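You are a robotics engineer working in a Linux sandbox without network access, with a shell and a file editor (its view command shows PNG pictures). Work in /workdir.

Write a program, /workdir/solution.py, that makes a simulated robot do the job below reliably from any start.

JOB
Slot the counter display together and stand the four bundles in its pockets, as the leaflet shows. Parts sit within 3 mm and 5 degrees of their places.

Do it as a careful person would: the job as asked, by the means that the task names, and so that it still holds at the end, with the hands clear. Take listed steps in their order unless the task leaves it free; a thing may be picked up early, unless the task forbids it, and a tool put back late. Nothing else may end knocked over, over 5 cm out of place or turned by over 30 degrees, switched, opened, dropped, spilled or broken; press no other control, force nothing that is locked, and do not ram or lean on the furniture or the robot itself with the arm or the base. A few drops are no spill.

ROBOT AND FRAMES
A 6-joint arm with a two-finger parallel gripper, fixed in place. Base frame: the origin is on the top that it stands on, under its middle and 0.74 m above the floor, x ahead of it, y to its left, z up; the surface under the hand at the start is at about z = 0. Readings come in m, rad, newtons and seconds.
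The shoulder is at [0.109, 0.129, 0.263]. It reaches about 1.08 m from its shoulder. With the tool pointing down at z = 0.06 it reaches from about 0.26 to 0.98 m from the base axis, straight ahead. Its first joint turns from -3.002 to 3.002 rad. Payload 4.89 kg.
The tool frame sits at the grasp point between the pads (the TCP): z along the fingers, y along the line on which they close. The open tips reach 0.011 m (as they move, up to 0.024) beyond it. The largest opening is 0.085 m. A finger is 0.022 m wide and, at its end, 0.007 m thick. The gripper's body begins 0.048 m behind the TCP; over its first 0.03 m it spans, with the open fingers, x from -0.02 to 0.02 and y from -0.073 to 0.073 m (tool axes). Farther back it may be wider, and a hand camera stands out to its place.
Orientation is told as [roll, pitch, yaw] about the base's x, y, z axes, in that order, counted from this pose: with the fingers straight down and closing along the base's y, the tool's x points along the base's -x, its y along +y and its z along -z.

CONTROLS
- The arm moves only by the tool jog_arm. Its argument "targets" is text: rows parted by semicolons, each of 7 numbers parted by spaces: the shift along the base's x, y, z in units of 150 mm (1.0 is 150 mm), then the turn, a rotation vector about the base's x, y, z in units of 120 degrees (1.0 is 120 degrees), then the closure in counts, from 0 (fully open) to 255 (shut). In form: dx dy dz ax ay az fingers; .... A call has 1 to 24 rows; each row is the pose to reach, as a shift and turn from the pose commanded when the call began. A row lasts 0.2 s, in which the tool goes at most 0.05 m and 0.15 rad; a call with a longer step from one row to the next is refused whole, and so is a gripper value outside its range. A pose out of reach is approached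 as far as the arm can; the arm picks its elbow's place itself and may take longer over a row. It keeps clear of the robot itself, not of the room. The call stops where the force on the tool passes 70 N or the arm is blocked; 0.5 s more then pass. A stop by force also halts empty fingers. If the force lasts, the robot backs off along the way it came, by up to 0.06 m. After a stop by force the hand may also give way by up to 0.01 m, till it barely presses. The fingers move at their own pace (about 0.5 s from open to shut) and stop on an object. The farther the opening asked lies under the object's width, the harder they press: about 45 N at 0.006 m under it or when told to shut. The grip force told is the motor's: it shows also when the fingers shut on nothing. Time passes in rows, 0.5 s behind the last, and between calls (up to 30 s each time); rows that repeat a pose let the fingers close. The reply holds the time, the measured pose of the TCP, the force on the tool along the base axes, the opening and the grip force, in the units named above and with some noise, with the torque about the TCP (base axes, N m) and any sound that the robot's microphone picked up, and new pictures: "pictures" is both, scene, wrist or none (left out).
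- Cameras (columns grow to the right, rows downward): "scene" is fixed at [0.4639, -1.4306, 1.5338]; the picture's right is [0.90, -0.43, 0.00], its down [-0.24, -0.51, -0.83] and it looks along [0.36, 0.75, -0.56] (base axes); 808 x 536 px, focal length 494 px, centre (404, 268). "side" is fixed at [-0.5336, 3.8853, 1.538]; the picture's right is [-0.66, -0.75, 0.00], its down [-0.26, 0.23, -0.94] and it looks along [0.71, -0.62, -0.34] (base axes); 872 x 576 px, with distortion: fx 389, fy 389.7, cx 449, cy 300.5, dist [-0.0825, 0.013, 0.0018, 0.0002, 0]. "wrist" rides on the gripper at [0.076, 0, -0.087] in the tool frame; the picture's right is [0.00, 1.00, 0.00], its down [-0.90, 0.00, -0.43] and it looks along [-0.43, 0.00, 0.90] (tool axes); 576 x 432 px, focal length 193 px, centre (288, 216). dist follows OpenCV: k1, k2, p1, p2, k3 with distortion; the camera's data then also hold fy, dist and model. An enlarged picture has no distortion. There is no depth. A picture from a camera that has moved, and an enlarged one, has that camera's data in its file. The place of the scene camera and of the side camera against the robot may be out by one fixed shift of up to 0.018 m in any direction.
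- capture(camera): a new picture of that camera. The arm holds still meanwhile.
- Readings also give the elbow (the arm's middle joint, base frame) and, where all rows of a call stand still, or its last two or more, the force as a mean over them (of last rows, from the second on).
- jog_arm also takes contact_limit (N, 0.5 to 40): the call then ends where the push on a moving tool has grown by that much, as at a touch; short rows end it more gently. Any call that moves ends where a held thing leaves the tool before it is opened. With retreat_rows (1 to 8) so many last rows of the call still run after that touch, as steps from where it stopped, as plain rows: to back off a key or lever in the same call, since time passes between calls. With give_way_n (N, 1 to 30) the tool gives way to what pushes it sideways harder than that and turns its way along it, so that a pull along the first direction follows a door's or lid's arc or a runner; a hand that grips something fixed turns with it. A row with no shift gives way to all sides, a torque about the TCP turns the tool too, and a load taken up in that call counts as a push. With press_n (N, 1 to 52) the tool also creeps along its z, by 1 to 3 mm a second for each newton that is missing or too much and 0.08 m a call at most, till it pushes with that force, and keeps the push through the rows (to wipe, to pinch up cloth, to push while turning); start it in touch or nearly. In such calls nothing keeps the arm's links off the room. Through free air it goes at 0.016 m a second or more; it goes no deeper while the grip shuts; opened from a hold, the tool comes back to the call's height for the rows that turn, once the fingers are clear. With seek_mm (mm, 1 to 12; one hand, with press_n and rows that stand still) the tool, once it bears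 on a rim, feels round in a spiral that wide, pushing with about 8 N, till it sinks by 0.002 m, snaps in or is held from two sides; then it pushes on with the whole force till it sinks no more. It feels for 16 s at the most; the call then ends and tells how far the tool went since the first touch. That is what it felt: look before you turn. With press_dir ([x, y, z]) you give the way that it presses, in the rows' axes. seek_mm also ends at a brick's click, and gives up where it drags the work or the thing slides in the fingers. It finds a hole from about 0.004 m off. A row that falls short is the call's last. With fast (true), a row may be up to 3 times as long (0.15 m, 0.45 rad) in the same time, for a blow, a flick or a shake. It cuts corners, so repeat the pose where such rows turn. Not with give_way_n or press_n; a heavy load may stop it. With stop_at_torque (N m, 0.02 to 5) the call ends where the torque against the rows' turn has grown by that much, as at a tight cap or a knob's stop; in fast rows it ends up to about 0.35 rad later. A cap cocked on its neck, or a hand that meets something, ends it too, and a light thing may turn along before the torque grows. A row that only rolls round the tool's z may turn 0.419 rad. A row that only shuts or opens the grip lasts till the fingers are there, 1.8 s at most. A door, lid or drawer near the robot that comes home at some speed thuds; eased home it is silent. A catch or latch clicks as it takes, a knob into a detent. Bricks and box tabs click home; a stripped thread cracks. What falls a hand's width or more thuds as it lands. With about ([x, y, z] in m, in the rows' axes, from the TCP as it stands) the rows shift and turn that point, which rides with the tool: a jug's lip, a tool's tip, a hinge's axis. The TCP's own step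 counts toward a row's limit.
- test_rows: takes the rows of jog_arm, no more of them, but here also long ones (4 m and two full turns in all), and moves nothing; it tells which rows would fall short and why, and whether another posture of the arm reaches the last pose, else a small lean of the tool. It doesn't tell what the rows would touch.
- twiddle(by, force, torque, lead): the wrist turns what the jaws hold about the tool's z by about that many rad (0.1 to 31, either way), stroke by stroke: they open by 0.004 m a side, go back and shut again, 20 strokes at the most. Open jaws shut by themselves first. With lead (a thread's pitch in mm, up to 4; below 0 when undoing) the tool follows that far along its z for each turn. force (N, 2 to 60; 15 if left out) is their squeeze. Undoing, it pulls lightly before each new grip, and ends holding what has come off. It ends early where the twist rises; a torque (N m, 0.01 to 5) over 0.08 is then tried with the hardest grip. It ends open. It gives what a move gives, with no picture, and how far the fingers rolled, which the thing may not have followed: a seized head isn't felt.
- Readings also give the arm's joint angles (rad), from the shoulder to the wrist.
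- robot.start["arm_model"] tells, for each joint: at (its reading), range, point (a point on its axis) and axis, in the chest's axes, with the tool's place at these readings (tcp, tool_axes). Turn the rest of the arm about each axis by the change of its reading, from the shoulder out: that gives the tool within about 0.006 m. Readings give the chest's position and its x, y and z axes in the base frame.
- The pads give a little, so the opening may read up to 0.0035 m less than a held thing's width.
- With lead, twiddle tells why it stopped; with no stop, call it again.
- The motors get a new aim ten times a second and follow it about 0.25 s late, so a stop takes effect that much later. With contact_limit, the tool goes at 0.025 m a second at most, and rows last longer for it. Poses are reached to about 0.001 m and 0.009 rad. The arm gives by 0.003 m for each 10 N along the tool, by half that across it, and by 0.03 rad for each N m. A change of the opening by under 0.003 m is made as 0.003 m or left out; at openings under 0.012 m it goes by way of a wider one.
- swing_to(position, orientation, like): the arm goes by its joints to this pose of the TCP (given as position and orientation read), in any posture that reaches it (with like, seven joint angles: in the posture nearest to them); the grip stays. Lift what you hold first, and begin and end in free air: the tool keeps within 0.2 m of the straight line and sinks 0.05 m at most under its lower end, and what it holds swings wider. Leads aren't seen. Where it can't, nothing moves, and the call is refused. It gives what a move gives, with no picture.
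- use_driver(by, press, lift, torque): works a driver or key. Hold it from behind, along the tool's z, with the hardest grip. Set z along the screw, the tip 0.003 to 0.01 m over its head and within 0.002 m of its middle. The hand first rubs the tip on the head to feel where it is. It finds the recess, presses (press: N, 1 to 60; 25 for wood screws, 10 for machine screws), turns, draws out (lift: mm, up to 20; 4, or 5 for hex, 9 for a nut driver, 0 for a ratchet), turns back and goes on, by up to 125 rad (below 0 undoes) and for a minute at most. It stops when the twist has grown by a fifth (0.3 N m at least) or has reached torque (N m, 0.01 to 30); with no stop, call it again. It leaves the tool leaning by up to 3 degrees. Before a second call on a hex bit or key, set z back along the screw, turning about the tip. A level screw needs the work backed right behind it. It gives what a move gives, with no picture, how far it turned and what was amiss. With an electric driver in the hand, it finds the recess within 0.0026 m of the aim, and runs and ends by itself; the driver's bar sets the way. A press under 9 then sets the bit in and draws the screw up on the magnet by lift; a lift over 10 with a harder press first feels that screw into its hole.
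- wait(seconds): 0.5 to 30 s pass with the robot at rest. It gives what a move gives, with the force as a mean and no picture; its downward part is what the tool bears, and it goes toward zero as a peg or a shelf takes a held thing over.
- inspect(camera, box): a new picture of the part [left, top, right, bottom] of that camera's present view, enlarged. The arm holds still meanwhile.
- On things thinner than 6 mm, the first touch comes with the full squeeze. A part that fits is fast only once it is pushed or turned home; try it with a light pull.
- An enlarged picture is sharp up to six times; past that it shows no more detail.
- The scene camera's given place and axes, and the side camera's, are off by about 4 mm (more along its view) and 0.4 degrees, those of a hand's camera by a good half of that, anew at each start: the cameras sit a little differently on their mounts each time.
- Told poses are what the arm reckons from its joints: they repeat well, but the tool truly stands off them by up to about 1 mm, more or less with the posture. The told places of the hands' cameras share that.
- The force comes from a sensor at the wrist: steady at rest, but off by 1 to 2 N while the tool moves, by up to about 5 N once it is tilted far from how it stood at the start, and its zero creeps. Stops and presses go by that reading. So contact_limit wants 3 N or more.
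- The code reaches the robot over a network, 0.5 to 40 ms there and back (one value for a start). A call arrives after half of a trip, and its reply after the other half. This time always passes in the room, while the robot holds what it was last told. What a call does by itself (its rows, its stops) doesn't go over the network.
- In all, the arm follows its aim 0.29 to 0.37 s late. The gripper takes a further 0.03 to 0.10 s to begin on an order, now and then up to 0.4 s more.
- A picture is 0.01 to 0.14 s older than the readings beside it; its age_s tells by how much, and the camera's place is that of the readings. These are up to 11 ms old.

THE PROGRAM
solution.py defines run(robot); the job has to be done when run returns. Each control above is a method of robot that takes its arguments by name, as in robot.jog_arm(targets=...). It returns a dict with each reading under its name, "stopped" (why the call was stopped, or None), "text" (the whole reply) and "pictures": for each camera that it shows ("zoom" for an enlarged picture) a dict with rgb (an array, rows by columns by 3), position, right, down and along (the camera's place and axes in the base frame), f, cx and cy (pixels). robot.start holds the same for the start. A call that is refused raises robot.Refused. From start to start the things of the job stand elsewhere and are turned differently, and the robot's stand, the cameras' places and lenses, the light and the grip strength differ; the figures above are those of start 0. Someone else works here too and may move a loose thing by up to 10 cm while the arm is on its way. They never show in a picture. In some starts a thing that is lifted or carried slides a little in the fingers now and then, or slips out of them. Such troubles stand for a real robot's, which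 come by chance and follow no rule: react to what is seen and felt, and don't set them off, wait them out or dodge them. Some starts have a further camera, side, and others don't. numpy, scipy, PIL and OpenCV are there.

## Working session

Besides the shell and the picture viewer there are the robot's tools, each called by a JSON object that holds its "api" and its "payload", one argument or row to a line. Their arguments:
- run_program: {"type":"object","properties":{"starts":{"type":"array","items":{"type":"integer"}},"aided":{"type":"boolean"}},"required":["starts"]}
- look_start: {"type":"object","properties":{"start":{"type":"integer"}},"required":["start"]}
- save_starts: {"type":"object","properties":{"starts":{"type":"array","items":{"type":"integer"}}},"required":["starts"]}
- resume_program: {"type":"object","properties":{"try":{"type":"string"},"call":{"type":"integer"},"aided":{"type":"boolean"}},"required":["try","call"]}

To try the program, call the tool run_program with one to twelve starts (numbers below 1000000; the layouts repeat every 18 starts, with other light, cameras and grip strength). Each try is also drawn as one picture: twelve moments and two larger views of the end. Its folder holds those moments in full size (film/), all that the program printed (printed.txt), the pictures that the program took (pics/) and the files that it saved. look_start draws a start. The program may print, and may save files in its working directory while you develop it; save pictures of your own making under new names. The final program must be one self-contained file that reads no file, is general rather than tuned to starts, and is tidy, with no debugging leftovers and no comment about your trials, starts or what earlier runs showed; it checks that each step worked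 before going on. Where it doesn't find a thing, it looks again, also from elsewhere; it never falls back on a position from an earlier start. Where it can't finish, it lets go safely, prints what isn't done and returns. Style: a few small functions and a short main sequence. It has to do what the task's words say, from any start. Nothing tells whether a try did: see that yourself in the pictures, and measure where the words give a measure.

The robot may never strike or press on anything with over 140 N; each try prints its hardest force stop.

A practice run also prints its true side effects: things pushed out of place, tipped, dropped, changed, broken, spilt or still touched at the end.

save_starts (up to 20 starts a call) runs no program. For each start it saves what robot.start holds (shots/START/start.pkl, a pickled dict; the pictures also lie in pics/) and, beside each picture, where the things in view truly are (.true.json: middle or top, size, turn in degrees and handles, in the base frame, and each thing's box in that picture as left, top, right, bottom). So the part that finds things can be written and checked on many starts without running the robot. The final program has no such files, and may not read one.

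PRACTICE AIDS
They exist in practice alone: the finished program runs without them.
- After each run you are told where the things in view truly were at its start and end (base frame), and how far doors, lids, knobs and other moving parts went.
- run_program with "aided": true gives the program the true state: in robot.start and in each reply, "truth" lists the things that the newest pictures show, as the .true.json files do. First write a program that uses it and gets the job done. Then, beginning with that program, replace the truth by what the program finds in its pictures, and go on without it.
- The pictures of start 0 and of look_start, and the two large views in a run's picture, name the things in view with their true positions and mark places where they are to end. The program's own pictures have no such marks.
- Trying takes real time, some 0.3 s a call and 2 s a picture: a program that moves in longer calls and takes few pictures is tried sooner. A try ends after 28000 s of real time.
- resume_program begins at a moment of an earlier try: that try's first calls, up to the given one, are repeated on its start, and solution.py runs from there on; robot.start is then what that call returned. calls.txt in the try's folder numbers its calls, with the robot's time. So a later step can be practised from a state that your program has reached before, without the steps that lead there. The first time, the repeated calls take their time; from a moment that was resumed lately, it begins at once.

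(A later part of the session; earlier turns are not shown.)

```bash
cd /workdir && cat src/b_vision.py
```

```text
# ---------------------------------------------------------------- seeing

# Shades as log(red / green), log(blue / green) and log(green), less those of the table's wood.
PALETTE = {
    "wood": [(0, 0, 0), (0, 0, -0.35), (-0.02, 0.04, 0.15), (0.02, -0.08, -0.1)],
    "blue": [(-0.38, 0.58, -0.42), (-0.28, 0.48, -0.2), (-0.55, 0.7, -0.6)],
    "purple": [(0.12, 0.5, -0.68), (0.03, 0.63, -0.1), (-0.02, 0.52, 0.1)],
    "green": [(-0.33, -0.27, -0.4), (-0.54, -0.15, 0.2), (-0.33, 0.0, 0.25)],
    "pink": [(0.2, 0.2, -0.35), (0.04, 0.36, 0.17), (0.12, 0.28, -0.1)],
    "yellow": [(0.03, -0.48, -0.2), (-0.09, -0.29, 0.3), (-0.14, -0.1, 0.35), (0.05, -0.8, -0.3)],
    "card": [(-0.08, 0.14, -0.15), (-0.07, 0.12, -0.45), (-0.07, 0.1, 0.2)],
    "paper": [(-0.13, 0.24, 0.2), (-0.13, 0.24, -0.05)],
    "navy": [(-0.25, 0.45, -0.9), (-0.4, 0.65, -1.2)],
    "orange": [(0.34, -0.48, -0.8), (0.4, -0.9, -0.6)],
    "red": [(0.67, 0.1, -1.4), (0.9, 0.15, -1.3)],
    "teal": [(-0.7, 0.18, -0.82), (-1.2, 0.2, -0.7)],
    "brown": [(0.06, 0.1, -0.45), (0.06, 0.1, -0.85), (0.22, -0.1, -0.9)],
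    "grey": [(-0.14, 0.3, -0.85), (-0.1, 0.2, -1.7)],
    "other": [(-0.32, 0.14, -0.15), (0.6, 0.05, -0.7)],
}
ALIKE = {"card": ("card", "paper"), "paper": ("card", "paper"), "navy": ("navy", "grey", "blue"),
         "blue": ("blue", "navy")}


def shades(rgb):
    r, g, b = np.log(cv2.GaussianBlur(rgb.astype(np.float32), (0, 0), 0.8) + 4).transpose(2, 0, 1)
    return np.dstack([r - g, b - g, g])


def wood_shade(pictures):
    """The shade of the table: the commonest among the bright, warm pixels."""
    pixels = np.concatenate([shades(rgb)[::4, ::4].reshape(-1, 3) for rgb in pictures])
    pixels = pixels[pixels[:, 2] > np.percentile(pixels[:, 2], 90) - 0.6]
    wood = np.median(pixels[pixels[:, 1] - pixels[:, 0] < np.percentile(pixels[:, 1] - pixels[:, 0], 30)], axis=0)
    for _ in range(5):
        wood = np.median(pixels[norm(pixels[:, :2] - wood[:2], axis=1) < 0.09], axis=0)
    return wood


class View:
    """One picture of the hand camera, with where it was taken from."""

    def __init__(self, picture, mount, wood, hand):
        self.rgb, self.f = picture["rgb"], picture["f"]
        self.centre = np.array([picture["cx"], picture["cy"]]) - 0.5
        self.size = np.array(self.rgb.shape[1::-1])
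        self.told = camera_pose(picture)
        self.camera = self.told @ mount
        self.wood, self.hand = wood, hand
        self.cache = {}

    def pixels(self, points, camera=None):
        local = apply(inv(self.camera if camera is None else camera), points)
        return self.centre + self.f * local[..., :2] / np.maximum(local[..., 2:], 0.005)

    def scale(self, point):
        """Pixels to the metre at a point."""
        return self.f / max(apply(inv(self.camera), point)[2], 0.05)

    def sees(self, points, solids=()):
        """Which points lie in the picture, well clear of whatever might cover them."""
        uv = self.pixels(points)
        seen = ((uv > 4) & (uv < self.size - 5)).all(1)
        seen[seen] = ~hidden(self.camera[:3, 3], points[seen], self.hand, -0.002)
        for eye in apply(self.camera, [(-0.005, 0, 0), (0.005, 0, 0)]):
            seen[seen] = ~hidden(eye, points[seen], solids)
        return seen

    def normals(self, points, tangents):
        along = self.pixels(points + 0.0005 * tangents) - self.pixels(points)
        return along[..., ::-1] * (1, -1) / np.maximum(norm(along, axis=-1, keepdims=True), 1e-9)

    def layer(self, name, blur=0.0):
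        """Where the picture has a colour or, for "edges", its edge directions as doubled angles."""
        blur = 0 if blur < 0.7 else 2 ** (round(2 * np.log2(blur)) / 2)
        if (name, blur) not in self.cache:
            self.cache[name, blur] = cv2.GaussianBlur(self.layer(name), (0, 0), blur) if blur else self.compute(name)
        return self.cache[name, blur]

    def compute(self, name):
        if name == "tones":
            red, green, blue = cv2.GaussianBlur(self.rgb.astype(np.float32), (0, 0), 0.9).transpose(2, 0, 1)
            return np.dstack([(red + green + blue) / 3, red - green, (red + green) / 2 - blue])
        if name == "edges":
            dy, dx = np.gradient(self.layer("tones"), axis=(0, 1))
            xx, xy, yy = (dx * dx).sum(2), (dx * dy).sum(2), (dy * dy).sum(2)
            return np.dstack([xx - yy, 2 * xy]) / (xx + yy + 6 + 5 * np.median(xx + yy))[..., None]
        if name == "labels":
            shade = shades(self.rgb) - self.wood
            table = (norm(shade[..., :2], axis=2) < 0.07) & (shade[..., 2] > -0.7)
            if table.mean() > 0.1:
                shade -= np.median(shade[table], axis=0)
            shade = (shade * (1, 1, 0.3)).astype(np.float32)
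            gaps = [np.min([tint @ tint / 2 - shade @ tint for tint in np.float32(np.array(tints) * (1, 1, 0.3))], 0)
                    for tints in PALETTE.values()]
            return np.argmin(gaps, axis=0).astype(np.uint8)
        wanted = [list(PALETTE).index(colour) for colour in ALIKE.get(name, (name,))]
        return np.isin(self.layer("labels"), wanted).astype(np.float32)

    def read(self, name, uv, blur=0.0):
        """The values of a layer at rows of pixels."""
        uv = np.float32(uv)
        return cv2.remap(self.layer(name, blur), uv[..., 0], uv[..., 1], cv2.INTER_LINEAR,
                         borderMode=cv2.BORDER_REPLICATE)

    def edge_gaps(self, uv, normals, reach):
        """The way along each normal to the likeliest edge within reach (pixels), and how clear it is."""
        steps = np.arange(-np.ceil(reach) - 2, np.ceil(reach) + 3)
        across = uv[:, None] + steps[:, None] * normals[:, None]
        along = normals[:, None, ::-1] * (1, -1)
        profile = np.mean([self.read("tones", across + k * along) for k in (-3, -1.5, 0, 1.5, 3)], axis=0)
        slope = norm(profile[:, 2:] - profile[:, :-2], axis=2) / 2
        left, middle, right = slope[:, :-2], slope[:, 1:-1], slope[:, 2:]
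        gaps = steps[2:-2] + (right - left) / np.maximum(2 * (2 * middle - left - right), 1e-6)
        clear = (middle >= left) * (middle > right) * middle ** 2 / (middle ** 2 + 4)
        best = np.argmax(clear * np.sqrt(middle) * np.exp(-2 * (steps[2:-2] / reach) ** 2), axis=1)
        rows = np.arange(len(uv))
        return np.clip(gaps[rows, best], -reach - 1, reach + 1), clear[rows, best]


def camera_pose(picture):
    axes = np.column_stack([picture["right"], picture["down"], picture["along"]])
    return pose(*picture["position"], *Rotation.from_matrix(axes).as_rotvec())


def match(views, shape, T, trials, blur, solids=()):
    """How well the shape's edges and colours agree with the pictures at each small offset from T."""
    trials = np.atleast_2d(trials)
    turns = T[:3, :3] @ Rotation.from_rotvec(trials[:, 3:]).as_matrix()
    turns, shifts = turns.transpose(0, 2, 1), apply(T, trials[:, :3])[:, None]
    placed = shape.at(T)
    solids = placed.solids + list(solids)
    total, count = np.zeros((2, len(trials))), np.full((2, 1), 1e-6)
    stride = 1 + len(shape.edges) // 400
    for view in views:
        size = min(blur * view.scale(placed.edges.mean(0)), 24)
        seen = stride * np.flatnonzero(view.sees(placed.edges[::stride], solids))
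        if len(seen):
            points = shape.edges[seen] @ turns + shifts
            nx, ny = view.normals(placed.edges[seen], placed.tangents[seen]).T
            agreement = (view.read("edges", view.pixels(points), size) * np.c_[nx * nx - ny * ny, 2 * nx * ny]).sum(2)
            total[0] += np.tanh(agreement * max(1.5, size * 0.8)).sum(1)
            count[0] += len(seen)
        seen = view.sees(placed.skin, solids)
        for colour in set(shape.colours[seen]):
            points = shape.skin[seen & (shape.colours == colour)] @ turns + shifts
            total[1] += view.read(colour, view.pixels(points), size).sum(1)
        count[1] += seen.sum()
    enough = 0.08 * min(len(views), 2) ** 2 * np.array([[len(shape.edges) / stride], [len(shape.skin)]])
    return total / np.maximum(count, enough)


def search(views, shape, T, span, blur, solids=(), levels=3):
    """Search ever finer grids of offsets up to span; gives the best score and pose."""
    for level in range(levels):
        trials = lattice(*[spread(half / 2.5 ** level, 7) if half else [0] for half in span])
        edges, colours = match(views, shape, T, trials, blur / 2.5 ** level, solids)
        scores = (2 * edges + colours) / 3
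        T = T @ pose(*trials[scores.argmax()])
    return scores.max(), T


def fit(views, shape, T, slack, solids=(), reach=0.002, mount_slack=(0,) * 6):
    """Fit the shape's edges to a fraction of a pixel.

    slack tells how far each part of the pose may be out, mount_slack the same for the camera on
    its mount. Gives the pose, the correction of the mount and the share of edges found in place.
    """
    slack = np.r_[slack, mount_slack]
    free = np.flatnonzero(slack)
    state, share = np.zeros(12), 0.0
    placed = shape.at(T)
    sights = [(view, view.sees(placed.edges, placed.solids + list(solids))) for view in views]
    sights = [(view, seen) for view, seen in sights if seen.any()]

    def project(view, seen, s):
        return view.pixels(apply(T @ pose(*s[:6]), shape.edges[seen]), view.camera @ pose(*s[6:]))

    for width in np.geomspace(reach, 0.0006, 7) if sights else ():
        slopes, gaps, clear, limits = [], [], [], []
        for view, seen in sights:
            uv, normals = project(view, seen, state), view.normals(placed.edges[seen], placed.tangents[seen])
            limit = max(width * view.scale(placed.edges[seen].mean(0)), 2.5)
            gap, clarity = view.edge_gaps(uv, normals, limit)
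            slopes.append(np.array([((project(view, seen, state + step) - uv) * normals).sum(1)
                                    for step in np.diag(slack)[free] / 1000]).T * 1000)
            gaps, clear, limits = np.r_[gaps, gap], np.r_[clear, clarity], np.r_[limits, np.full(len(gap), limit)]
        slopes, step = np.vstack(slopes), np.zeros(len(free))
        for _ in range(4):
            weighted = slopes.T * clear / (1 + (3 * (gaps - slopes @ step) / limits) ** 2) ** 2
            step = np.linalg.solve(weighted @ slopes + np.eye(len(free)), weighted @ gaps - state[free] / slack[free])
        state[free] += step * slack[free]
        share = np.mean((abs(gaps - slopes @ step) < 0.6 * limits) & (clear > 0.3))
    return T @ pose(*state[:6]), pose(*state[6:]), share


ON_TABLE = (0.01, 0.01, 0, 0, 0, 0.1)


def likely_spots(views, shape, colours, solids, count=5):
    """Places on the table over which all pictures show a patch of these colours of the shape's size."""
    cell = 0.008
    axis = np.arange(-1.2, 1.2, cell)
    radius = norm(shape.edges[:, :2], axis=1).max()
    heights = np.percentile(shape.skin[np.isin(shape.colours, colours), 2], [10, 50, 90])
    votes, looks = np.zeros((2, len(axis), len(axis)))
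    for view, height in itertools.product(views, heights):
        points = lattice(axis, axis, [height]).reshape(len(axis), len(axis), 3)
        uv = view.pixels(points)
        seen = ((uv > 0) & (uv < view.size)).all(2)
        coloured = seen * sum(view.read(colour, uv, 1.5) for colour in colours)
        seen[coloured > 0.05] = view.sees(points[coloured > 0.05], solids)
        votes += seen * coloured
        looks += seen
    votes = (votes / (looks + 1)) ** (2 if radius < 0.05 else 1)
    blobs = ndimage.gaussian_filter(votes, 0.35 * radius / cell) - ndimage.gaussian_filter(votes, radius / cell)
    peaks = np.argwhere((blobs == ndimage.maximum_filter(blobs, int(radius / cell) + 2)) & (blobs > 0.3 * blobs.max()))
    return axis[peaks[np.argsort(-blobs[tuple(peaks.T)])[:count]]]


def bare_table(views, points, solids=()):
    """The share of these points that the pictures show as table top."""
    values = [view.read("wood", view.pixels(points)[None])[0][view.sees(points, solids)] for view in views]
    return np.concatenate(values + [[0.0]]).mean()


def circle(x, y, radius):
    angles = np.radians(np.arange(0, 360, 15))
    return np.c_[x + radius * np.cos(angles), y + radius * np.sin(angles), 0 * angles]


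def detect(views, shape, colours, solids=()):
    """The best score and pose of a shape that stands anywhere on the table."""
    radius = norm(shape.edges[:, :2], axis=1).max()
    span = 0.012 + 0.3 * radius
    found = [(0.0, np.eye(4))]
    for x, y in likely_spots(views, shape, colours, solids):
        if bare_table(views, circle(x, y, radius + 0.02), solids) < 0.2:
            continue
        rough = [search(views, shape, pose(x, y, rz=yaw), (span, span, 0, 0, 0, 0), span / 6, solids, 1)
                 for yaw in np.radians(np.arange(0, 360, 12))]
        for _, T in sorted(rough, key=lambda result: -result[0])[:4]:
            score, T = search(views, shape, T, (span / 2, span / 2, 0, 0, 0, 0.2), span / 9, solids)
            if distance(apply(T, [(0, 0, 0.013)]), solids)[0] > 0.01:
                found.append((score, T))
    return max(found, key=lambda result: result[0])
```

```bash
cd /workdir && cat src/c_arm.py src/d_scene.py
```

```text
# ---------------------------------------------------------------- the arm

DOWN = pose(ry=np.pi)       # the tool's axes with the fingers straight down
WIDE = 0.085                # the largest opening
MAX_TWIST = 2.85            # of the last joint, with a margin


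class Arm:
    """Moves the tool, works the fingers and takes pictures."""

    def __init__(self, robot):
        self.robot, self.readings = robot, robot.start
        self.opening = WIDE
        self.lens = robot.start["pictures"]["wrist"]
        self.bracket = inv(self.tool) @ camera_pose(self.lens)
        self.mount = np.eye(4)
        self.wood = wood_shade([self.lens["rgb"]])
        model = robot.start["arm_model"]
        point, axis, tcp = np.array(model["point"]), np.array(model["axis"]), np.array(model["tcp"])
        self.root = point[0] + robot.start["chest position"]
        self.upper, self.fore = (norm(np.cross(point[b] - point[a], axis[1])) for a, b in ((1, 3), (3, 4)))
        self.aside = (point[5] - point[0]) @ axis[1]
        self.neck, self.hand = abs((tcp - point[5]) @ axis[5:7].T)

    @property
    def tool(self):
        return pose(*self.readings["position"], *Rotation.from_euler("xyz", self.readings["orientation"]).as_rotvec()) @ DOWN

    def posture(self, T):
        """For a tool pose: the reach to spare, the last joint's angle and points along the links."""
        centre = T[:3, 3] - self.hand * T[:3, 2] - self.root
        turn = np.arctan2(centre[1], centre[0]) - np.arcsin(min(self.aside / norm(centre[:2]), 1))
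        left = np.array([-np.sin(turn), np.cos(turn), 0])
        ahead = np.cross(T[:3, 2], left) / norm(np.cross(T[:3, 2], left))
        wrist = centre - self.neck * ahead - self.aside * left
        span = norm(wrist)
        along = min((span ** 2 + self.upper ** 2 - self.fore ** 2) / (2 * span), self.upper)
        elbow = (along * wrist + np.sqrt(self.upper ** 2 - along ** 2) * np.cross(wrist, left)) / span
        links = np.r_[np.linspace(0, elbow, 12) + self.aside * left, np.linspace(elbow, wrist, 12),
                      np.linspace(wrist, wrist + self.aside * left, 4), [centre]]
        twist = np.arctan2(T[:3, 1] @ ahead, -T[:3, 0] @ ahead)
        return self.upper + self.fore - 0.012 - span, twist, links + self.root

    def reaches(self, T):
        spare, twist, _ = self.posture(T)
        return spare >= 0 and abs(twist) < MAX_TWIST and norm((apply(T, (0, 0, -self.hand)) - self.root)[:2]) > 0.22

    def drawn_in(self, T):
        """The pose, moved toward the robot as far as its reach demands."""
        inward = (self.root - T[:3, 3])[:2]
        for _ in range(100):
            if self.posture(T)[0] < 0:
                T = pose(*0.004 * inward / norm(inward)) @ T
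            else:
                break
        return T

    def line(self, A, B, step=0.035):
        """Poses from A to B, a row apart, turning the way that the last joint can."""
        yaw = np.arctan2(np.cross(A[:3, 1], B[:3, 1])[2], A[:2, 1] @ B[:2, 1])
        (ax, ay), (bx, by) = A[:2, 3] - self.root[:2], B[:2, 3] - self.root[:2]
        due = wrap(np.arctan2(by, bx) - np.arctan2(ay, ax)) - (self.posture(B)[1] - self.posture(A)[1])
        yaw = due + wrap(yaw - due)
        lean = offset(pose(rz=yaw) @ A, B)[3:]
        count = int(max(norm(B[:3, 3] - A[:3, 3]) / step, (abs(yaw) + norm(lean)) / 0.14)) + 1
        path = []
        for share in np.linspace(0, 1, count + 1)[1:]:
            T = pose(rz=share * yaw) @ A @ pose(0, 0, 0, *share * lean)
            T[:3, 3] = A[:3, 3] + share * (B[:3, 3] - A[:3, 3])
            path.append(T)
        return path

    def jog(self, path, **options):
        """Go through the poses; tells whether nothing stopped the arm."""
        for first in range(0, len(path), 24):
            origin = path[first - 1] if first else self.tool
            rows = [np.r_[(T[:3, 3] - origin[:3, 3]) / 0.15,
                          Rotation.from_matrix(T[:3, :3] @ origin[:3, :3].T).as_rotvec(degrees=True) / 120]
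                    for T in path[first:first + 24]]
            closure = round(255 * (1 - self.opening / WIDE))
            text = "; ".join(" ".join(f"{value:.6f}" for value in row) + f" {closure}" for row in rows)
            self.readings = self.robot.jog_arm(targets=text, **options)
            if self.readings["stopped"]:
                return False
        return True

    def move(self, T, step=0.035, **options):
        return self.jog(self.line(self.tool, T, step), **options)

    def rise(self, height, step=0.02, **options):
        return self.jog([self.drawn_in(T) if height > 0.03 else T
                         for T in self.line(self.tool, raised(self.tool, height), step)], **options)

    def fingers(self, opening):
        if opening != self.opening:
            self.opening = opening
            self.jog([self.tool] * 3)

    def rest(self):
        """Let the arm settle; gives the upward force on the tool."""
        self.readings = self.robot.wait(seconds=0.5)
        return self.readings["wrist_force"][2]

    def view(self, box):
        """An enlarged picture of this part of the hand camera's field."""
        picture = self.robot.inspect(camera="wrist", box=[int(side) for side in box])["pictures"]["zoom"]
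        hand = [solid(apply(self.tool, piece)).solids[0] for piece in hand_corners(self.readings["opening"])]
        return View(picture, self.mount, self.wood, hand)

    def look(self, points, strips=1):
        """Pictures that together frame these points, as far as the gripper leaves the field free."""
        wide = View(self.lens, self.mount, self.wood, [])
        uv = wide.pixels(points, self.tool @ self.bracket @ self.mount)
        limit, least = wide.size * (1, 0.8), wide.size / 12
        low, high = np.clip([uv.min(0) - 8, uv.max(0) + 8], 0, limit)
        half = np.maximum((high - low) / (2, 2 * strips), least)
        middles = [np.clip(low + (high - low) * (0.5, (k + 0.5) / strips), half, limit - half) for k in range(strips)]
        return [self.view([*(middle - half), *(middle + half)]) for middle in middles]


# ---------------------------------------------------------------- what stands where

TELLTALES = {"leaflet": ["paper"], "plinth": ["blue"], "wall stand": ["brown", "red", "teal", "orange"],
             "fin stand": ["brown", "card"], **{name: [colour] for name, (_, colour) in BUNDLES.items()}}


class Scene:
    """The things on the table: each has a pose on the table or on whatever carries it."""

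    def __init__(self, arm):
        self.arm = arm
        self.places = {name: ("fin stand", pose(0, y, FLOOR)) for name, y in zip(FINS, spread(0.045, 3))}
        self.places |= {name: ("wall stand", pose(0, y, FLOOR)) for name, y in zip(WALLS, spread(0.075, 4))}
        self.overview = []

    def pose(self, name):
        if name in ("table", "hand"):
            return self.arm.tool if name == "hand" else np.eye(4)
        carrier, T = self.places[name]
        return self.pose(carrier) @ T

    def carrier(self, name):
        return self.places[name][0] if name in self.places else None

    def set(self, name, T, carrier="table"):
        self.places[name] = carrier, inv(self.pose(carrier)) @ T

    def shape(self, name, without=None):
        """A thing with all that it carries, in its own frame."""
        return sum((self.shape(part, without).at(T) for part, (carrier, T) in self.places.items()
                    if carrier == name and part != without), SHAPES.get(name, Shape()))

    def clearance(self, path, opening, without=None, load=None):
        """The least gap that the arm, the hand and its load keep from the things along a path."""
        things = self.shape("table", without)
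        pieces = hand_corners(opening) + [lattice([0.03, 0.1], [-0.03, 0.03], [-0.075, -0.13])]
        hand = sum(map(solid, pieces), load or Shape())
        corners = np.vstack(pieces + [hand.edges[::3]])
        gaps = [1.0]
        for T in path:
            near = apply(inv(T), things.edges[norm(things.edges - T[:3, 3], axis=1) < 0.22])
            gaps += [distance(near, hand.solids).min(initial=1), distance(apply(T, corners), things.solids).min(),
                     distance(self.arm.posture(T)[2], things.solids).min() - 0.065, apply(T, corners)[:, 2].min() + 0.01]
        return min(gaps)


def travel(scene, goal):
    """Take the tool to a pose, passing above everything on the way."""
    arm, start = scene.arm, scene.arm.tool
    for height in np.arange(max(start[2, 3], goal[2, 3]), 0.65, 0.02):
        up, over = (raised(T, height - T[2, 3]) for T in (start, goal))
        across = [arm.drawn_in(T) for T in arm.line(up, over)]
        if scene.clearance([up] + across, arm.readings["opening"], load=scene.shape("hand")) > 0.018:
            break
    ends = [[arm.drawn_in(T) for T in arm.line(A, B, 0.025)] for A, B in ((start, up), (over, goal))]
    if not arm.jog(ends[0] + across + ends[1]):
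        raise Trouble("the arm was stopped on its way")
    arm.rest()


def survey_view(scene, bearing, radius):
    """A wide picture from high above the table."""
    arm = scene.arm
    travel(scene, pose(*arm.root[:2], rz=bearing) @ pose(radius, 0, 0.5, ry=-0.12) @ DOWN)
    height, width = arm.lens["rgb"].shape[:2]
    return arm.view([0.2 * width, 0, 0.8 * width, 0.6 * height])


def bearing_of(scene, T):
    x, y = T[:2, 3] - scene.arm.root[:2]
    return np.arctan2(y, x)


def survey(scene, names, bearing):
    """Find these things from above, looking ever farther round this bearing until all are found."""
    rounds = [[(0.0, 0.52), (0.45, 0.58), (0.15, 0.66), (-0.15, 0.66), (-0.45, 0.58)]]
    rounds += [[(0.0, 0.36), (side * 0.5, 0.4), (side * 0.8, 0.6), (side * 0.4, 0.68)] for side in (-1, 1)]
    rounds += [[(side * turn, 0.55) for turn in (1.1, 1.4, 1.7, 2.0)] for side in (-1, 1)]
    views = []
    for stations in rounds:
        for turn, radius in stations:
            views.append(survey_view(scene, np.clip(bearing + turn, -2.0, 2.0), radius))
            if "plinth" not in scene.places:
                score, T = detect(views, SHAPES["plinth"], TELLTALES["plinth"])
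                if score > 0.7:
                    scene.set("plinth", T)
                    bearing = bearing_of(scene, T)
        scene.arm.wood = wood_shade([view.rgb for view in views])
        for view in views:
            view.wood, view.cache = scene.arm.wood, {}
        scene.overview = views
        for name in names:
            scene.places.pop(name, None)
        for name in names:
            shape, others = scene.shape(name), scene.shape("table").solids
            score, T = detect(views, shape, TELLTALES[name], others)
            T, _, share = fit(views, shape, T, ON_TABLE, others, 0.004)
            if score > 0.5 and share > 0.6:
                scene.set(name, T)
        if all(name in scene.places for name in names):
            return
    raise Trouble("not found: " + ", ".join(name for name in names if name not in scene.places))


def confirm(scene, name, views):
    """Measure a thing on the table anew from near; tells whether it is still about where it was."""
    shape, others = scene.shape(name), scene.shape("table", name).solids + scene.shape("hand").at(scene.arm.tool).solids
    score, T = search(views, shape, scene.pose(name), (0.012, 0.012, 0, 0, 0, 0.12), 0.002, others)
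    T, _, share = fit(views, shape, T, ON_TABLE, others)
    if score > 0.45 and share > 0.5:
        scene.set(name, T)
        return True
    return False


def calibrate(scene):
    """Work out how the camera sits on the hand from views of the plinth from all sides."""
    arm, shape = scene.arm, SHAPES["plinth"]
    for _ in range(3):
        stations = [scene.pose("plinth") @ pose(rz=k * np.pi / 2 + 0.2) @ pose(0.01, 0, 0.17) @ DOWN for k in range(4)]
        views = []
        for T in sorted(filter(arm.reaches, stations), key=lambda T: arm.posture(T)[1]):
            travel(scene, T)
            views += arm.look(shape.at(scene.pose("plinth")).edges)
        travel(scene, raised(arm.tool, 0.15))
        views += arm.look(shape.at(scene.pose("plinth")).edges)
        T, correction, share = fit(views, shape, scene.pose("plinth"), ON_TABLE, scene.shape("table", "plinth").solids,
                                   0.006, (0.003,) * 3 + (0.005,) * 3)
        if share > 0.8:
            arm.mount = arm.mount @ correction
            scene.set("plinth", T)
            return
        survey(scene, ["plinth"], bearing_of(scene, T))
    raise Trouble("the hand camera could not be calibrated")


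def read_leaflet(scene):
    """Each part's pose on the plinth, in the leaflet's order; its plan gives the bundles' pockets."""
    goals = {name: pose(x, 0, FLOOR, rz=np.pi / 2) for name, x in zip(FINS, FIN_SLOTS)}
    goals |= {name: pose(0, y, DECK) for name, y in reversed(list(zip(WALLS, WALL_SLOTS[:3])))}
    plan = scene.pose("leaflet") @ PLAN
    for names, y in ((list(BUNDLES)[:2], 0.006), (list(BUNDLES)[2:], -0.028)):
        def shown(name, x):
            patch = apply(plan, PLAN_SCALE * lattice(x + spread(0.016, 5), y + 0.003 + spread(0.006, 3), [0]))
            return sum(view.read(BUNDLES[name][1], view.pixels(patch)[None])[0] @ view.sees(patch)
                       for view in scene.overview)
        x = max((0.0305, -0.0305), key=lambda x: shown(names[0], x) + shown(names[1], -x))
        goals |= {names[0]: pose(x, y, DECK), names[1]: pose(-x, y, DECK)}
    return goals | {"header card": pose(0, WALL_SLOTS[3], 0.08)}
```

```bash
cd /workdir && cat src/e_job.py dev/hooks.py dev/mk.sh dev/u.py
```

```text
# ---------------------------------------------------------------- the job

@dataclass
class Grip:
    tool: np.ndarray    # the tool's pose in the part's frame
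    width: float
    cost: float = 0.0

    @property
    def approach(self):
        return min(self.width + 0.022, WIDE)

    @property
    def release(self):
        return self.width + (0.004 if self.width > 0.04 else 0.009)


def grips(name):
    """The ways to take a standing part."""
    for yaw in (0, np.pi):
        if name in FINS:
            yield Grip(pose(0.006, 0, 0.08, rz=yaw) @ DOWN, 2 * HALF, yaw / 6)
        elif name in WALLS:
            yield Grip(pose(rz=yaw) @ pose(-0.023, 0, WALLS[name][0]) @ DOWN, 2 * HALF)
        else:
            height = BUNDLES[name][0]
            depth = 0.015 if height < 0.1 else 0.024
            for (turn, width), lean in itertools.product(((0, 0.026), (np.pi / 2, 0.05)), spread(0.75, 7)):
                yield Grip(pose(0, 0, height - depth + 0.005, rz=yaw + turn) @ DOWN @ pose(ry=lean)
                           @ pose(z=0.005 - finger_reach(width)), width, 3 * abs(lean) + turn / 3)


def effort(scene, name, T, opening, room):
    """How awkward it is to come down to this tool pose and to rise from it; infinite if it can't be done."""
    arm = scene.arm
    if not (arm.reaches(T) and arm.reaches(raised(T, 0.1))):
        return np.inf
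    gap = scene.clearance([raised(T, height) for height in (0, 0.03, 0.07)], opening, name)
    return np.inf if gap < room else 150 * max(0.012 - gap, 0) + 0.1 * abs(arm.posture(T)[1])


def twins(name, T):
    """The poses in which a part looks the same."""
    return [T] if name in FINS else [T, T @ pose(rz=np.pi)]


def plan_grip(scene, name, goals):
    """The easiest grip that serves both where the part stands and at one of these poses, with that pose."""
    options = [(np.inf, None, None)]
    for grip in grips(name):
        cost = grip.cost + effort(scene, name, scene.pose(name) @ grip.tool, grip.approach, 0.003)
        if cost < np.inf:
            options += [(cost + effort(scene, name, T @ grip.tool, grip.release, 0.0), grip, T) for T in goals]
    return min(options, key=lambda option: option[0])[1:]


def free_spots(scene, name):
    """Poses on bare table, near the part and well within reach, where it can be set down."""
    here, things = scene.pose(name)[:3, 3], scene.shape("table", name)
    spots = lattice(here[0] + spread(0.36, 25), here[1] + spread(0.36, 25), [0.01])
    radius = norm(spots[:, :2] - scene.arm.root[:2], axis=1)
    costs = (norm(spots - here, axis=1) + 8 * np.maximum(0.09 - distance(spots, things.solids), 0)
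             + 8 * np.maximum(abs(radius - 0.58) - 0.24, 0))
    for x, y, _ in spots[np.argsort(costs)]:
        if bare_table(scene.overview, np.r_[circle(x, y, 0.02), circle(x, y, 0.05)], things.solids) > 0.9:
            return [pose(x, y, rz=yaw) for yaw in np.radians(np.arange(0, 360, 45))]
    return []


def locate(scene, name):
    """Measure the part under the hand; tells whether it was there."""
    base = name if scene.carrier(name) == "table" else scene.carrier(name)
    views = scene.arm.look(scene.shape(base).at(scene.pose(base)).edges)
    if not confirm(scene, base, views):
        survey(scene, [base], bearing_of(scene, scene.pose(base)))
        return False
    if base != name:
        T, _, _ = fit(views, SHAPES[name], scene.pose(name), (0.002, 0.0003, 0, 0.005, 0, 0.003),
                      scene.shape("table", name).solids)
        scene.set(name, T, base)
    return True


def take(scene, name, grip):
    """Grip the part and lift it; tells whether it stood where the grip was planned for."""
    arm, planned = scene.arm, scene.pose(name)
    arm.fingers(grip.approach)
    travel(scene, raised(planned @ grip.tool, 0.09))
    if not locate(scene, name):
        return False
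    arm.move(raised(scene.pose(name) @ grip.tool, 0.045))
    arm.rest()
    if not locate(scene, name):
        return False
    if not arm.move(scene.pose(name) @ grip.tool, 0.005, contact_limit=8):
        raise Trouble(f"the fingers met something on the way to the {name}")
    arm.move(scene.pose(name) @ grip.tool)
    arm.fingers(max(grip.width - 0.006, 0))
    scene.places[name] = "hand", inv(grip.tool)
    arm.rise(0.025, 0.008)
    return True


def measure_held(scene, name, grip):
    """See how the part sits in the fingers."""
    arm, shape = scene.arm, SHAPES[name].at(scene.places[name][1])
    if abs(arm.readings["opening"] - grip.width + 0.001) > 0.0028:
        raise Trouble(f"the {name} is not in the fingers")
    views = arm.look(shape.at(arm.tool).edges, 1 if name in BUNDLES else 2)
    score, T = search(views, shape, arm.tool, (0.004, 0.0006, 0.008, 0, 0.05, 0), 0.001)
    T, _, share = fit(views, shape, T, (0.004, 0.0005, 0.004, 0.0003, 0.03, 0.003), reach=0.001)
    scene.set(name, T @ scene.places[name][1], "hand")


def line_up(scene, name, grip, carrier, goal, height):
    """Bring the held part exactly above its place, this much higher."""
    arm = scene.arm
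    for _ in range(5):
        if carrier != "table" and not confirm(scene, carrier, arm.look(SHAPES[carrier].at(scene.pose(carrier)).edges)):
            raise Trouble("the plinth has moved")
        measure_held(scene, name, grip)
        wanted = raised(scene.pose(carrier) @ goal, height)
        error = offset(wanted, scene.pose(name))
        if abs(error[1]) + 0.06 * abs(error[5]) < (0.0002 if name in FINS else 0.0005) and norm(error[:3]) < 0.001:
            return
        arm.move(wanted @ inv(scene.places[name][1]), 0.015)
        arm.rest()


def entry_height(name, goal):
    """How far above its place a part is just clear of its slot or pocket."""
    if name in FINS:
        return DECK - FLOOR + 0.003
    return FLOOR + fin_top(goal[1, 3]) - goal[2, 3] + (0.005 if name in WALLS else 0.018)


def put(scene, name, grip, carrier, goal):
    """Carry the held part to a pose on the carrier, lower it by feel and let go."""
    arm = scene.arm
    travel(scene, raised(scene.pose(carrier) @ goal, 0.165 - goal[2, 3]) @ inv(scene.places[name][1]))
    entry = entry_height(name, goal) if carrier == "plinth" else 0.01
    line_up(scene, name, grip, carrier, goal, entry)
    free = arm.rest()
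    if name in FINS:
        arm.rise(-0.0045, 0.001)
        print("probe", arm.rest() - free)
    arm.rise(goal[2, 3] + 0.003 - scene.pose(name)[2, 3], 0.003, contact_limit=6)
    print("near", arm.rest() - free, scene.pose(name)[2, 3] - goal[2, 3])
    arm.rise(max(goal[2, 3] - 0.0015 - scene.pose(name)[2, 3], -0.005), 0.001, contact_limit=10)
    print("home", arm.rest() - free, scene.pose(name)[2, 3] - goal[2, 3])
    arm.fingers(grip.release)
    scene.places[name] = carrier, goal
    arm.rise(0.09)
    arm.rest()


def install(scene, name, goal):
    for _ in range(5):
        carrier = "plinth"
        grip, T = plan_grip(scene, name, twins(name, scene.pose("plinth") @ goal))
        if grip is None and name in BUNDLES:
            carrier = "table"
            grip, T = plan_grip(scene, name, free_spots(scene, name))
        if grip is None:
            raise Trouble(f"no way to grip the {name}")
        T = inv(scene.pose(carrier)) @ T
        if take(scene, name, grip):
            put(scene, name, grip, carrier, T)
            if carrier == "plinth":
                return
    raise Trouble(f"the {name} is not in its place")


def run(robot):
    scene = Scene(Arm(robot))
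    try:
        survey(scene, list(TELLTALES), bearing_of(scene, scene.arm.tool))
        goals = read_leaflet(scene)
        calibrate(scene)
        for name, goal in goals.items():
            install(scene, name, goal)
    except Trouble as trouble:
        print("Not finished:", trouble)


# ======================= development hooks (not part of the solution)
import sys as _sys, pickle as _pickle, time as _time, traceback as _tb, builtins as _bi
np.set_printoptions(suppress=True, precision=2, linewidth=170)
_K = np.r_[1000, 1000, 1000, 57.3, 57.3, 57.3]
_LOG = open('log.txt', 'w'); _N = [0]; _REC = []; _NOTES = []
def _log(*a): _bi.print('[%d]' % _N[0], *a, file=_LOG, flush=True)
def print(*a): _log('PRINT', *a); _NOTES.append(' '.join(map(str, a)))
def _fmt(T): return np.r_[T[:3, 3] * 1000, Rotation.from_matrix(T[:3, :3]).as_euler('xyz', degrees=True)]
class _Robot:
    def __init__(s, r): s._r = r; s.start = r.start; s.Refused = r.Refused; s.truth = {}
    def __getattr__(s, k):
        def call(**kw):
            r = getattr(s._r, k)(**kw); _N[0] += 1
            if k != 'inspect' and k != 'capture':
                extra = [l for l in r['text'].split('\n') if not l.startswith(('time', 'position', 'orientation', 'wrist_force', 'ft_torque', 'opening', 'finger_force', 'joint', 'elbow', 'chest'))]
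                _log('   .', k, kw.get('targets', '').count(';') + 1, {a: b for a, b in kw.items() if a not in ('targets', 'seconds')} or '', 't', r.get('time'), r.get('position'), r.get('orientation'), 'F', r.get('wrist_force'), r.get('ft_torque'), 'o', r.get('opening'), r.get('finger_force'), ('EVENT %s' % extra) if extra else '')
            if 'truth' in r:
                now = {(t['name'], tuple(t['centre']), t['yaw'], t['tilt']) for t in r['truth']}
                for t in now - set(s.truth): _log('   TRUTH', *t); s.truth[t] = 1
            return r
        return call
_view0 = Arm.view
def _view(s, box):
    v = _view0(s, box); v.n = _N[0]; v.tool = s.tool; return v
Arm.view = _view
def _pack(views): return [dict(n=v.n, camera=v.camera, wood=v.wood, hand=v.hand, tool=v.tool) for v in views]
_fit0 = fit
def fit(views, shape, T, slack, solids=(), *a, **k):
    out = _fit0(views, shape, T, slack, solids, *a, **k); f = _sys._getframe(1)
    _REC.append(dict(who=f.f_code.co_name, name=f.f_locals.get('name'), views=_pack(views), shape=vars(shape), T=T, slack=slack, solids=solids, a=a, k=k, out=out))
    _log(' fit#%d' % (len(_REC) - 1), f.f_code.co_name, f.f_locals.get('name'), 'score %.2f' % f.f_locals.get('score', 0), 'share %.2f' % out[2], 'pose', _fmt(out[0]), 'd', offset(T, out[0]) * _K, *(['mount', offset(np.eye(4), out[1]) * _K] if abs(out[1] - np.eye(4)).max() > 0 else []))
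    return out
def _wrap(name, after=None):
    if name not in globals(): return
    g = globals()[name]
    def w(*a, **k):
        _log('>', name, *[x for x in a if isinstance(x, (str, float)) or (isinstance(x, list) and x and isinstance(x[0], str))])
        try: out = g(*a, **k)
        except Trouble as e:
            if not getattr(e, 'seen', 0): _log('TROUBLE', name, e); _NOTES.append('T[%d] %s' % (_N[0], e)); e.seen = 1
            raise
        if after: after(out, *a)
        return out
    globals()[name] = w
for _n in ('survey', 'calibrate', 'take', 'put', 'line_up', 'install', 'locate', 'lower', 'press_home', 'recover', 'check', 'set_upright'): _wrap(_n)
_wrap('measure_held', lambda o, sc, n, g, *a: _log('  HELD', n, offset(np.eye(4), sc.places[n][1] @ g.tool) * _K))
_wrap('plan_grip', lambda o, *a: _log('  GRIP', o[0] and (_fmt(o[0].tool), o[0].width)))
_wrap('read_leaflet', lambda o, *a: _NOTES.append('plan ' + ''.join('LR'[int(o[n][0, 3] > 0)] for n in BUNDLES)))
_run0 = run
def run(robot):
    t0 = _time.time()
    try: _run0(_Robot(robot))
    except Exception: _log(_tb.format_exc()); _NOTES.append('CRASH ' + _tb.format_exc()[-400:])
    _pickle.dump(_REC, open('rec.pkl', 'wb'))
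    _bi.print('%.0fs cpu %.0f;' % (_time.time() - t0, _time.process_time()), '; '.join(n for n in _NOTES if not n.startswith(('probe', 'near', 'home')))[-900:])
#!/bin/sh
cd /workdir; cat src/[a-z]_*.py > solution.py; [ "$1" = final ] || cat dev/hooks.py >> solution.py; python3 -m py_compile solution.py; rm -rf __pycache__
import json, glob, cv2, numpy as np, pickle, os
from scipy.spatial.transform import Rotation as Rot
def load(path):
    c = json.load(open(path[:-4] + '.json'))
    c = {k: np.array(v) if isinstance(v, list) else v for k, v in c.items()}
    c['rgb'] = cv2.imread(path)[:, :, ::-1].copy(); return c
def proj(c, P):
    d = np.asarray(P) - c['position']; z = d @ c['along']
    return np.stack([c['cx'] + c['f'] * (d @ c['right']) / z, c['cy'] + c['f'] * (d @ c['down']) / z], -1)
def rz(a): return Rot.from_rotvec([0, 0, a]).as_matrix()
def grid(ims, n, path, size=None):
    if size: ims = [cv2.resize(i, size, interpolation=cv2.INTER_AREA) for i in ims]
    h = max(i.shape[0] for i in ims); w = max(i.shape[1] for i in ims)
    rows = -(-len(ims) // n); out = np.zeros((rows * h, n * w, 3), np.uint8)
    for k, i in enumerate(ims): out[k // n * h:k // n * h + i.shape[0], k % n * w:k % n * w + i.shape[1]] = i
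    cv2.imwrite(path, out[:, :, ::-1])
def rect(c, o, ex, ey, w, h, res):
    u, v = np.meshgrid(np.arange(int(w / res)) + .5, np.arange(int(h / res)) + .5)
    P = np.array(o) + u[..., None] * res * np.array(ex) + v[..., None] * res * np.array(ey)
    uv = proj(c, P).astype(np.float32) - .5
    return cv2.remap(c['rgb'], uv[..., 0], uv[..., 1], cv2.INTER_CUBIC)
```

```bash
cd /workdir && ls runs/008_start14 && sed -n 1,400p runs/008_start14/log.txt | cut -c1-230 | sed -n 95,150p
```

```text
calls.txt
film
film.png
log.txt
pics
printed.txt
rec.pkl
solution.py
[55]   HELD first fin [ 1.27  0.2  -0.72  0.01 -0.24 -0.16]
[56]    . jog_arm 1  t 82.4 [0.5676, -0.4422, 0.1094] [0.0, 0.005, -1.284] F [-0.7, -0.4, 0.0] [0.04, -0.11, 0.02] o 0.004 19.1 
[56]    TRUTH side fin (0.566, -0.436, 0.089) -73.0 0
[57]    . wait 1  t 83.4 [0.5677, -0.4422, 0.1094] [0.0, 0.005, -1.284] F [-0.3, -0.3, -0.1] [0.02, -0.05, 0.01] o 0.004 18.8 EVENT ['mean force: [-0.44, -0.37, 0.04]']
[58]  fit#19 confirm plinth score 0.91 share 1.00 pose [ 507.48 -452.2     0.      0.      0.   -163.55] d [ 0.03 -0.12  0.    0.    0.    0.03]
[58] > measure_held first fin
[60]  fit#20 measure_held first fin score 0.71 share 0.92 pose [ 567.44 -442.17  109.39 -180.     -0.28  106.39] d [ 0.4   0.23 -1.58  0.   -0.05  0.04]
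[60]   HELD first fin [ 1.37 -0.05 -0.72  0.01 -0.25 -0.12]
[61]    . jog_arm 1  t 84.5 [0.5678, -0.4423, 0.1105] [0.0, 0.005, -1.293] F [-0.2, -0.2, 0.3] [0.02, -0.04, 0.0] o 0.004 18.6 
[61]    TRUTH side fin (0.566, -0.436, 0.09) -74.0 0
[62]    . wait 1  t 85.5 [0.5678, -0.4423, 0.1104] [0.0, 0.005, -1.293] F [-0.5, 0.0, -0.1] [-0.01, -0.07, 0.01] o 0.004 18.5 EVENT ['mean force: [-0.51, -0.13, 0.2]']
[62]    TRUTH side fin (0.566, -0.436, 0.089) -74.0 0
[63]  fit#21 confirm plinth score 0.92 share 1.00 pose [ 507.49 -452.28    0.      0.      0.   -163.55] d [ 0.01  0.08  0.    0.    0.   -0.  ]
[63] > measure_held first fin
[65]  fit#22 measure_held first fin score 0.69 share 0.99 pose [ 567.64 -442.28  110.48 -180.     -0.27  105.96] d [ 0.3   0.22 -0.71  0.   -0.13 -0.04]
[65]   HELD first fin [ 1.44 -0.19 -0.79  0.01 -0.27 -0.16]
[66]    . jog_arm 1  t 86.7 [0.5687, -0.4418, 0.1102] [0.0, 0.005, -1.283] F [-0.2, -0.7, 0.2] [0.09, -0.04, -0.01] o 0.004 19.2 
[66]    TRUTH side fin (0.567, -0.435, 0.089) -73.0 0
[67]    . wait 1  t 87.7 [0.5686, -0.4419, 0.1103] [0.0, 0.005, -1.285] F [0.0, -0.6, 0.2] [0.08, -0.02, 0.0] o 0.004 18.7 EVENT ['mean force: [-0.32, -0.74, 0.28]']
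[68]    . wait 1  t 88.7 [0.5686, -0.4419, 0.1103] [0.0, 0.005, -1.285] F [-0.4, -0.6, 0.4] [0.07, -0.08, -0.01] o 0.004 19.1 EVENT ['mean force: [-0.35, -0.71, 0.3]']
[69]    . jog_arm 5  t 90.3 [0.5683, -0.4416, 0.1059] [0.0, 0.005, -1.285] F [-0.5, -0.5, 0.7] [0.06, -0.08, 0.0] o 0.004 18.2 
[69]    TRUTH side fin (0.567, -0.435, 0.085) -73.0 0
[70]    . wait 1  t 91.4 [0.5684, -0.4416, 0.106] [0.0, 0.005, -1.285] F [-0.2, -0.5, 0.4] [0.06, -0.04, 0.0] o 0.004 19.2 EVENT ['mean force: [-0.42, -0.38, 0.47]']
[70] PRINT probe 0.0
[71]    . jog_arm 5 {'contact_limit': 6} t 93.0 [0.5685, -0.442, 0.0922] [-0.002, 0.005, -1.285] F [-0.8, 0.7, 1.7] [-0.03, -0.02, 0.04] o 0.004 19.0 
[71]    TRUTH side fin (0.566, -0.435, 0.071) -74.0 0
[72]    . wait 1  t 94.0 [0.5685, -0.442, 0.0922] [-0.002, 0.005, -1.285] F [-1.0, 0.8, 1.6] [-0.01, -0.01, 0.04] o 0.004 18.6 EVENT ['mean force: [-1.01, 0.72, 1.48]']
[72] PRINT near 1.2000000000000002 0.0030015006613576065
[73]    . jog_arm 5 {'contact_limit': 10} t 95.6 [0.5681, -0.4416, 0.0899] [0.0, 0.005, -1.285] F [-1.3, 1.0, 5.6] [0.06, -0.03, 0.01] o 0.004 19.0 
[73]    TRUTH side fin (0.566, -0.435, 0.069) -73.0 0
[74]    . wait 1  t 96.6 [0.5681, -0.4416, 0.0899] [0.0, 0.005, -1.285] F [-1.0, 0.8, 5.7] [0.08, 0.0, 0.0] o 0.004 19.0 EVENT ['mean force: [-0.89, 0.85, 5.76]']
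[74] PRINT home 5.3 0.0007008940415836138
[75]    . jog_arm 3  t 98.4 [0.5681, -0.4416, 0.0899] [0.0, 0.005, -1.285] F [-0.1, -0.2, 0.6] [0.03, -0.04, 0.03] o 0.0128 0.1 EVENT ['mean force: [-0.16, -0.18, 0.73]']
[76]    . jog_arm 5  t 100.1 [0.568, -0.4417, 0.1775] [0.002, 0.003, -1.285] F [-0.5, -0.2, 0.2] [0.02, -0.08, -0.01] o 0.0128 0.0 
[77]    . wait 1  t 101.1 [0.568, -0.4418, 0.1776] [0.002, 0.003, -1.285] F [-0.1, 0.0, 0.2] [0.01, -0.02, -0.01] o 0.0128 0.1 EVENT ['mean force: [-0.31, -0.3, 0.04]']
[77] > install second fin
[77] > plan_grip second fin
[77]   GRIP (array([  6.,   0.,  80., 180.,   0., 180.]), 0.004)
[77] > take second fin
[78]    . jog_arm 3  t 102.5 [0.568, -0.4418, 0.1775] [0.002, 0.003, -1.285] F [-0.7, -0.3, -0.1] [0.03, -0.1, -0.01] o 0.026 0.0 EVENT ['mean force: [-0.32, -0.3, 0.05]']
[79]    . jog_arm 20  t 107.1 [0.3274, -0.6186, 0.1799] [-0.002, 0.002, 2.583] F [-0.3, 0.2, 0.3] [-0.03, -0.02, 0.0] o 0.026 0.0 
[80]    . wait 1  t 108.2 [0.3276, -0.6185, 0.1799] [-0.002, 0.002, 2.585] F [-0.2, 0.2, 0.3] [-0.02, -0.02, 0.0] o 0.026 0.0 EVENT ['mean force: [-0.22, -0.01, 0.33]']
[80] > locate second fin
[81]  fit#23 confirm fin stand score 0.75 share 0.90 pose [ 332.73 -621.51    0.      0.      0.    148.01] d [0.03 0.2  0.   0.   0.   0.35]
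[81]  fit#24 locate second fin score 0.00 share 0.91 pose [ 332.3  -621.26   10.      0.04    0.    147.99] d [ 0.5   0.02  0.    0.04 -0.   -0.02]
[82]    . jog_arm 2  t 109.3 [0.3275, -0.6186, 0.135] [0.003, -0.005, 2.584] F [-0.3, -0.3, -0.3] [0.02, -0.05, 0.01] o 0.026 0.0 
[83]    . wait 1  t 110.3 [0.3275, -0.6186, 0.1351] [0.003, -0.005, 2.584] F [0.0, -0.4, 0.3] [0.03, 0.0, 0.02] o 0.026 0.1 EVENT ['mean force: [-0.25, -0.31, 0.07]']
[83] > locate second fin
[84]  fit#25 confirm fin stand score 0.79 share 0.91 pose [ 332.72 -621.48    0.      0.      0.    148.  ] d [ 0.02 -0.02  0.    0.    0.   -0.01]
[84]  fit#26 locate second fin score 0.00 share 0.94 pose [ 332.26 -621.23   10.      0.07    0.    147.96] d [ 0.03  0.01  0.    0.02 -0.   -0.03]
[85]    . jog_arm 10 {'contact_limit': 8} t 113.0 [0.3274, -0.6178, 0.0903] [-0.003, 0.0, 2.585] F [0.0, -0.2, 0.1] [0.02, -0.02, 0.04] o 0.026 0.1 
[86]    . jog_arm 1  t 113.9 [0.3274, -0.6177, 0.0904] [0.004, 0.007, 2.576] F [0.1, 0.4, 1.0] [-0.07, 0.05, 0.01] o 0.026 0.0 
[87]    . jog_arm 3  t 115.3 [0.3265, -0.6181, 0.0905] [0.009, 0.002, 2.576] F [-0.4, 0.1, 1.1] [0.0, -0.03, 0.02] o 0.004 19.4 EVENT ['mean force: [-0.47, 0.05, 0.86]']
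[88]    . jog_arm 4  t 116.7 [0.3267, -0.6179, 0.1148] [0.009, 0.002, 2.576] F [-0.1, -0.5, -0.3] [0.07, -0.02, 0.0] o 0.004 19.5 
[88]    TRUTH side fin (0.333, -0.622, 0.093) 148.0 1
[88] > put second fin plinth
```

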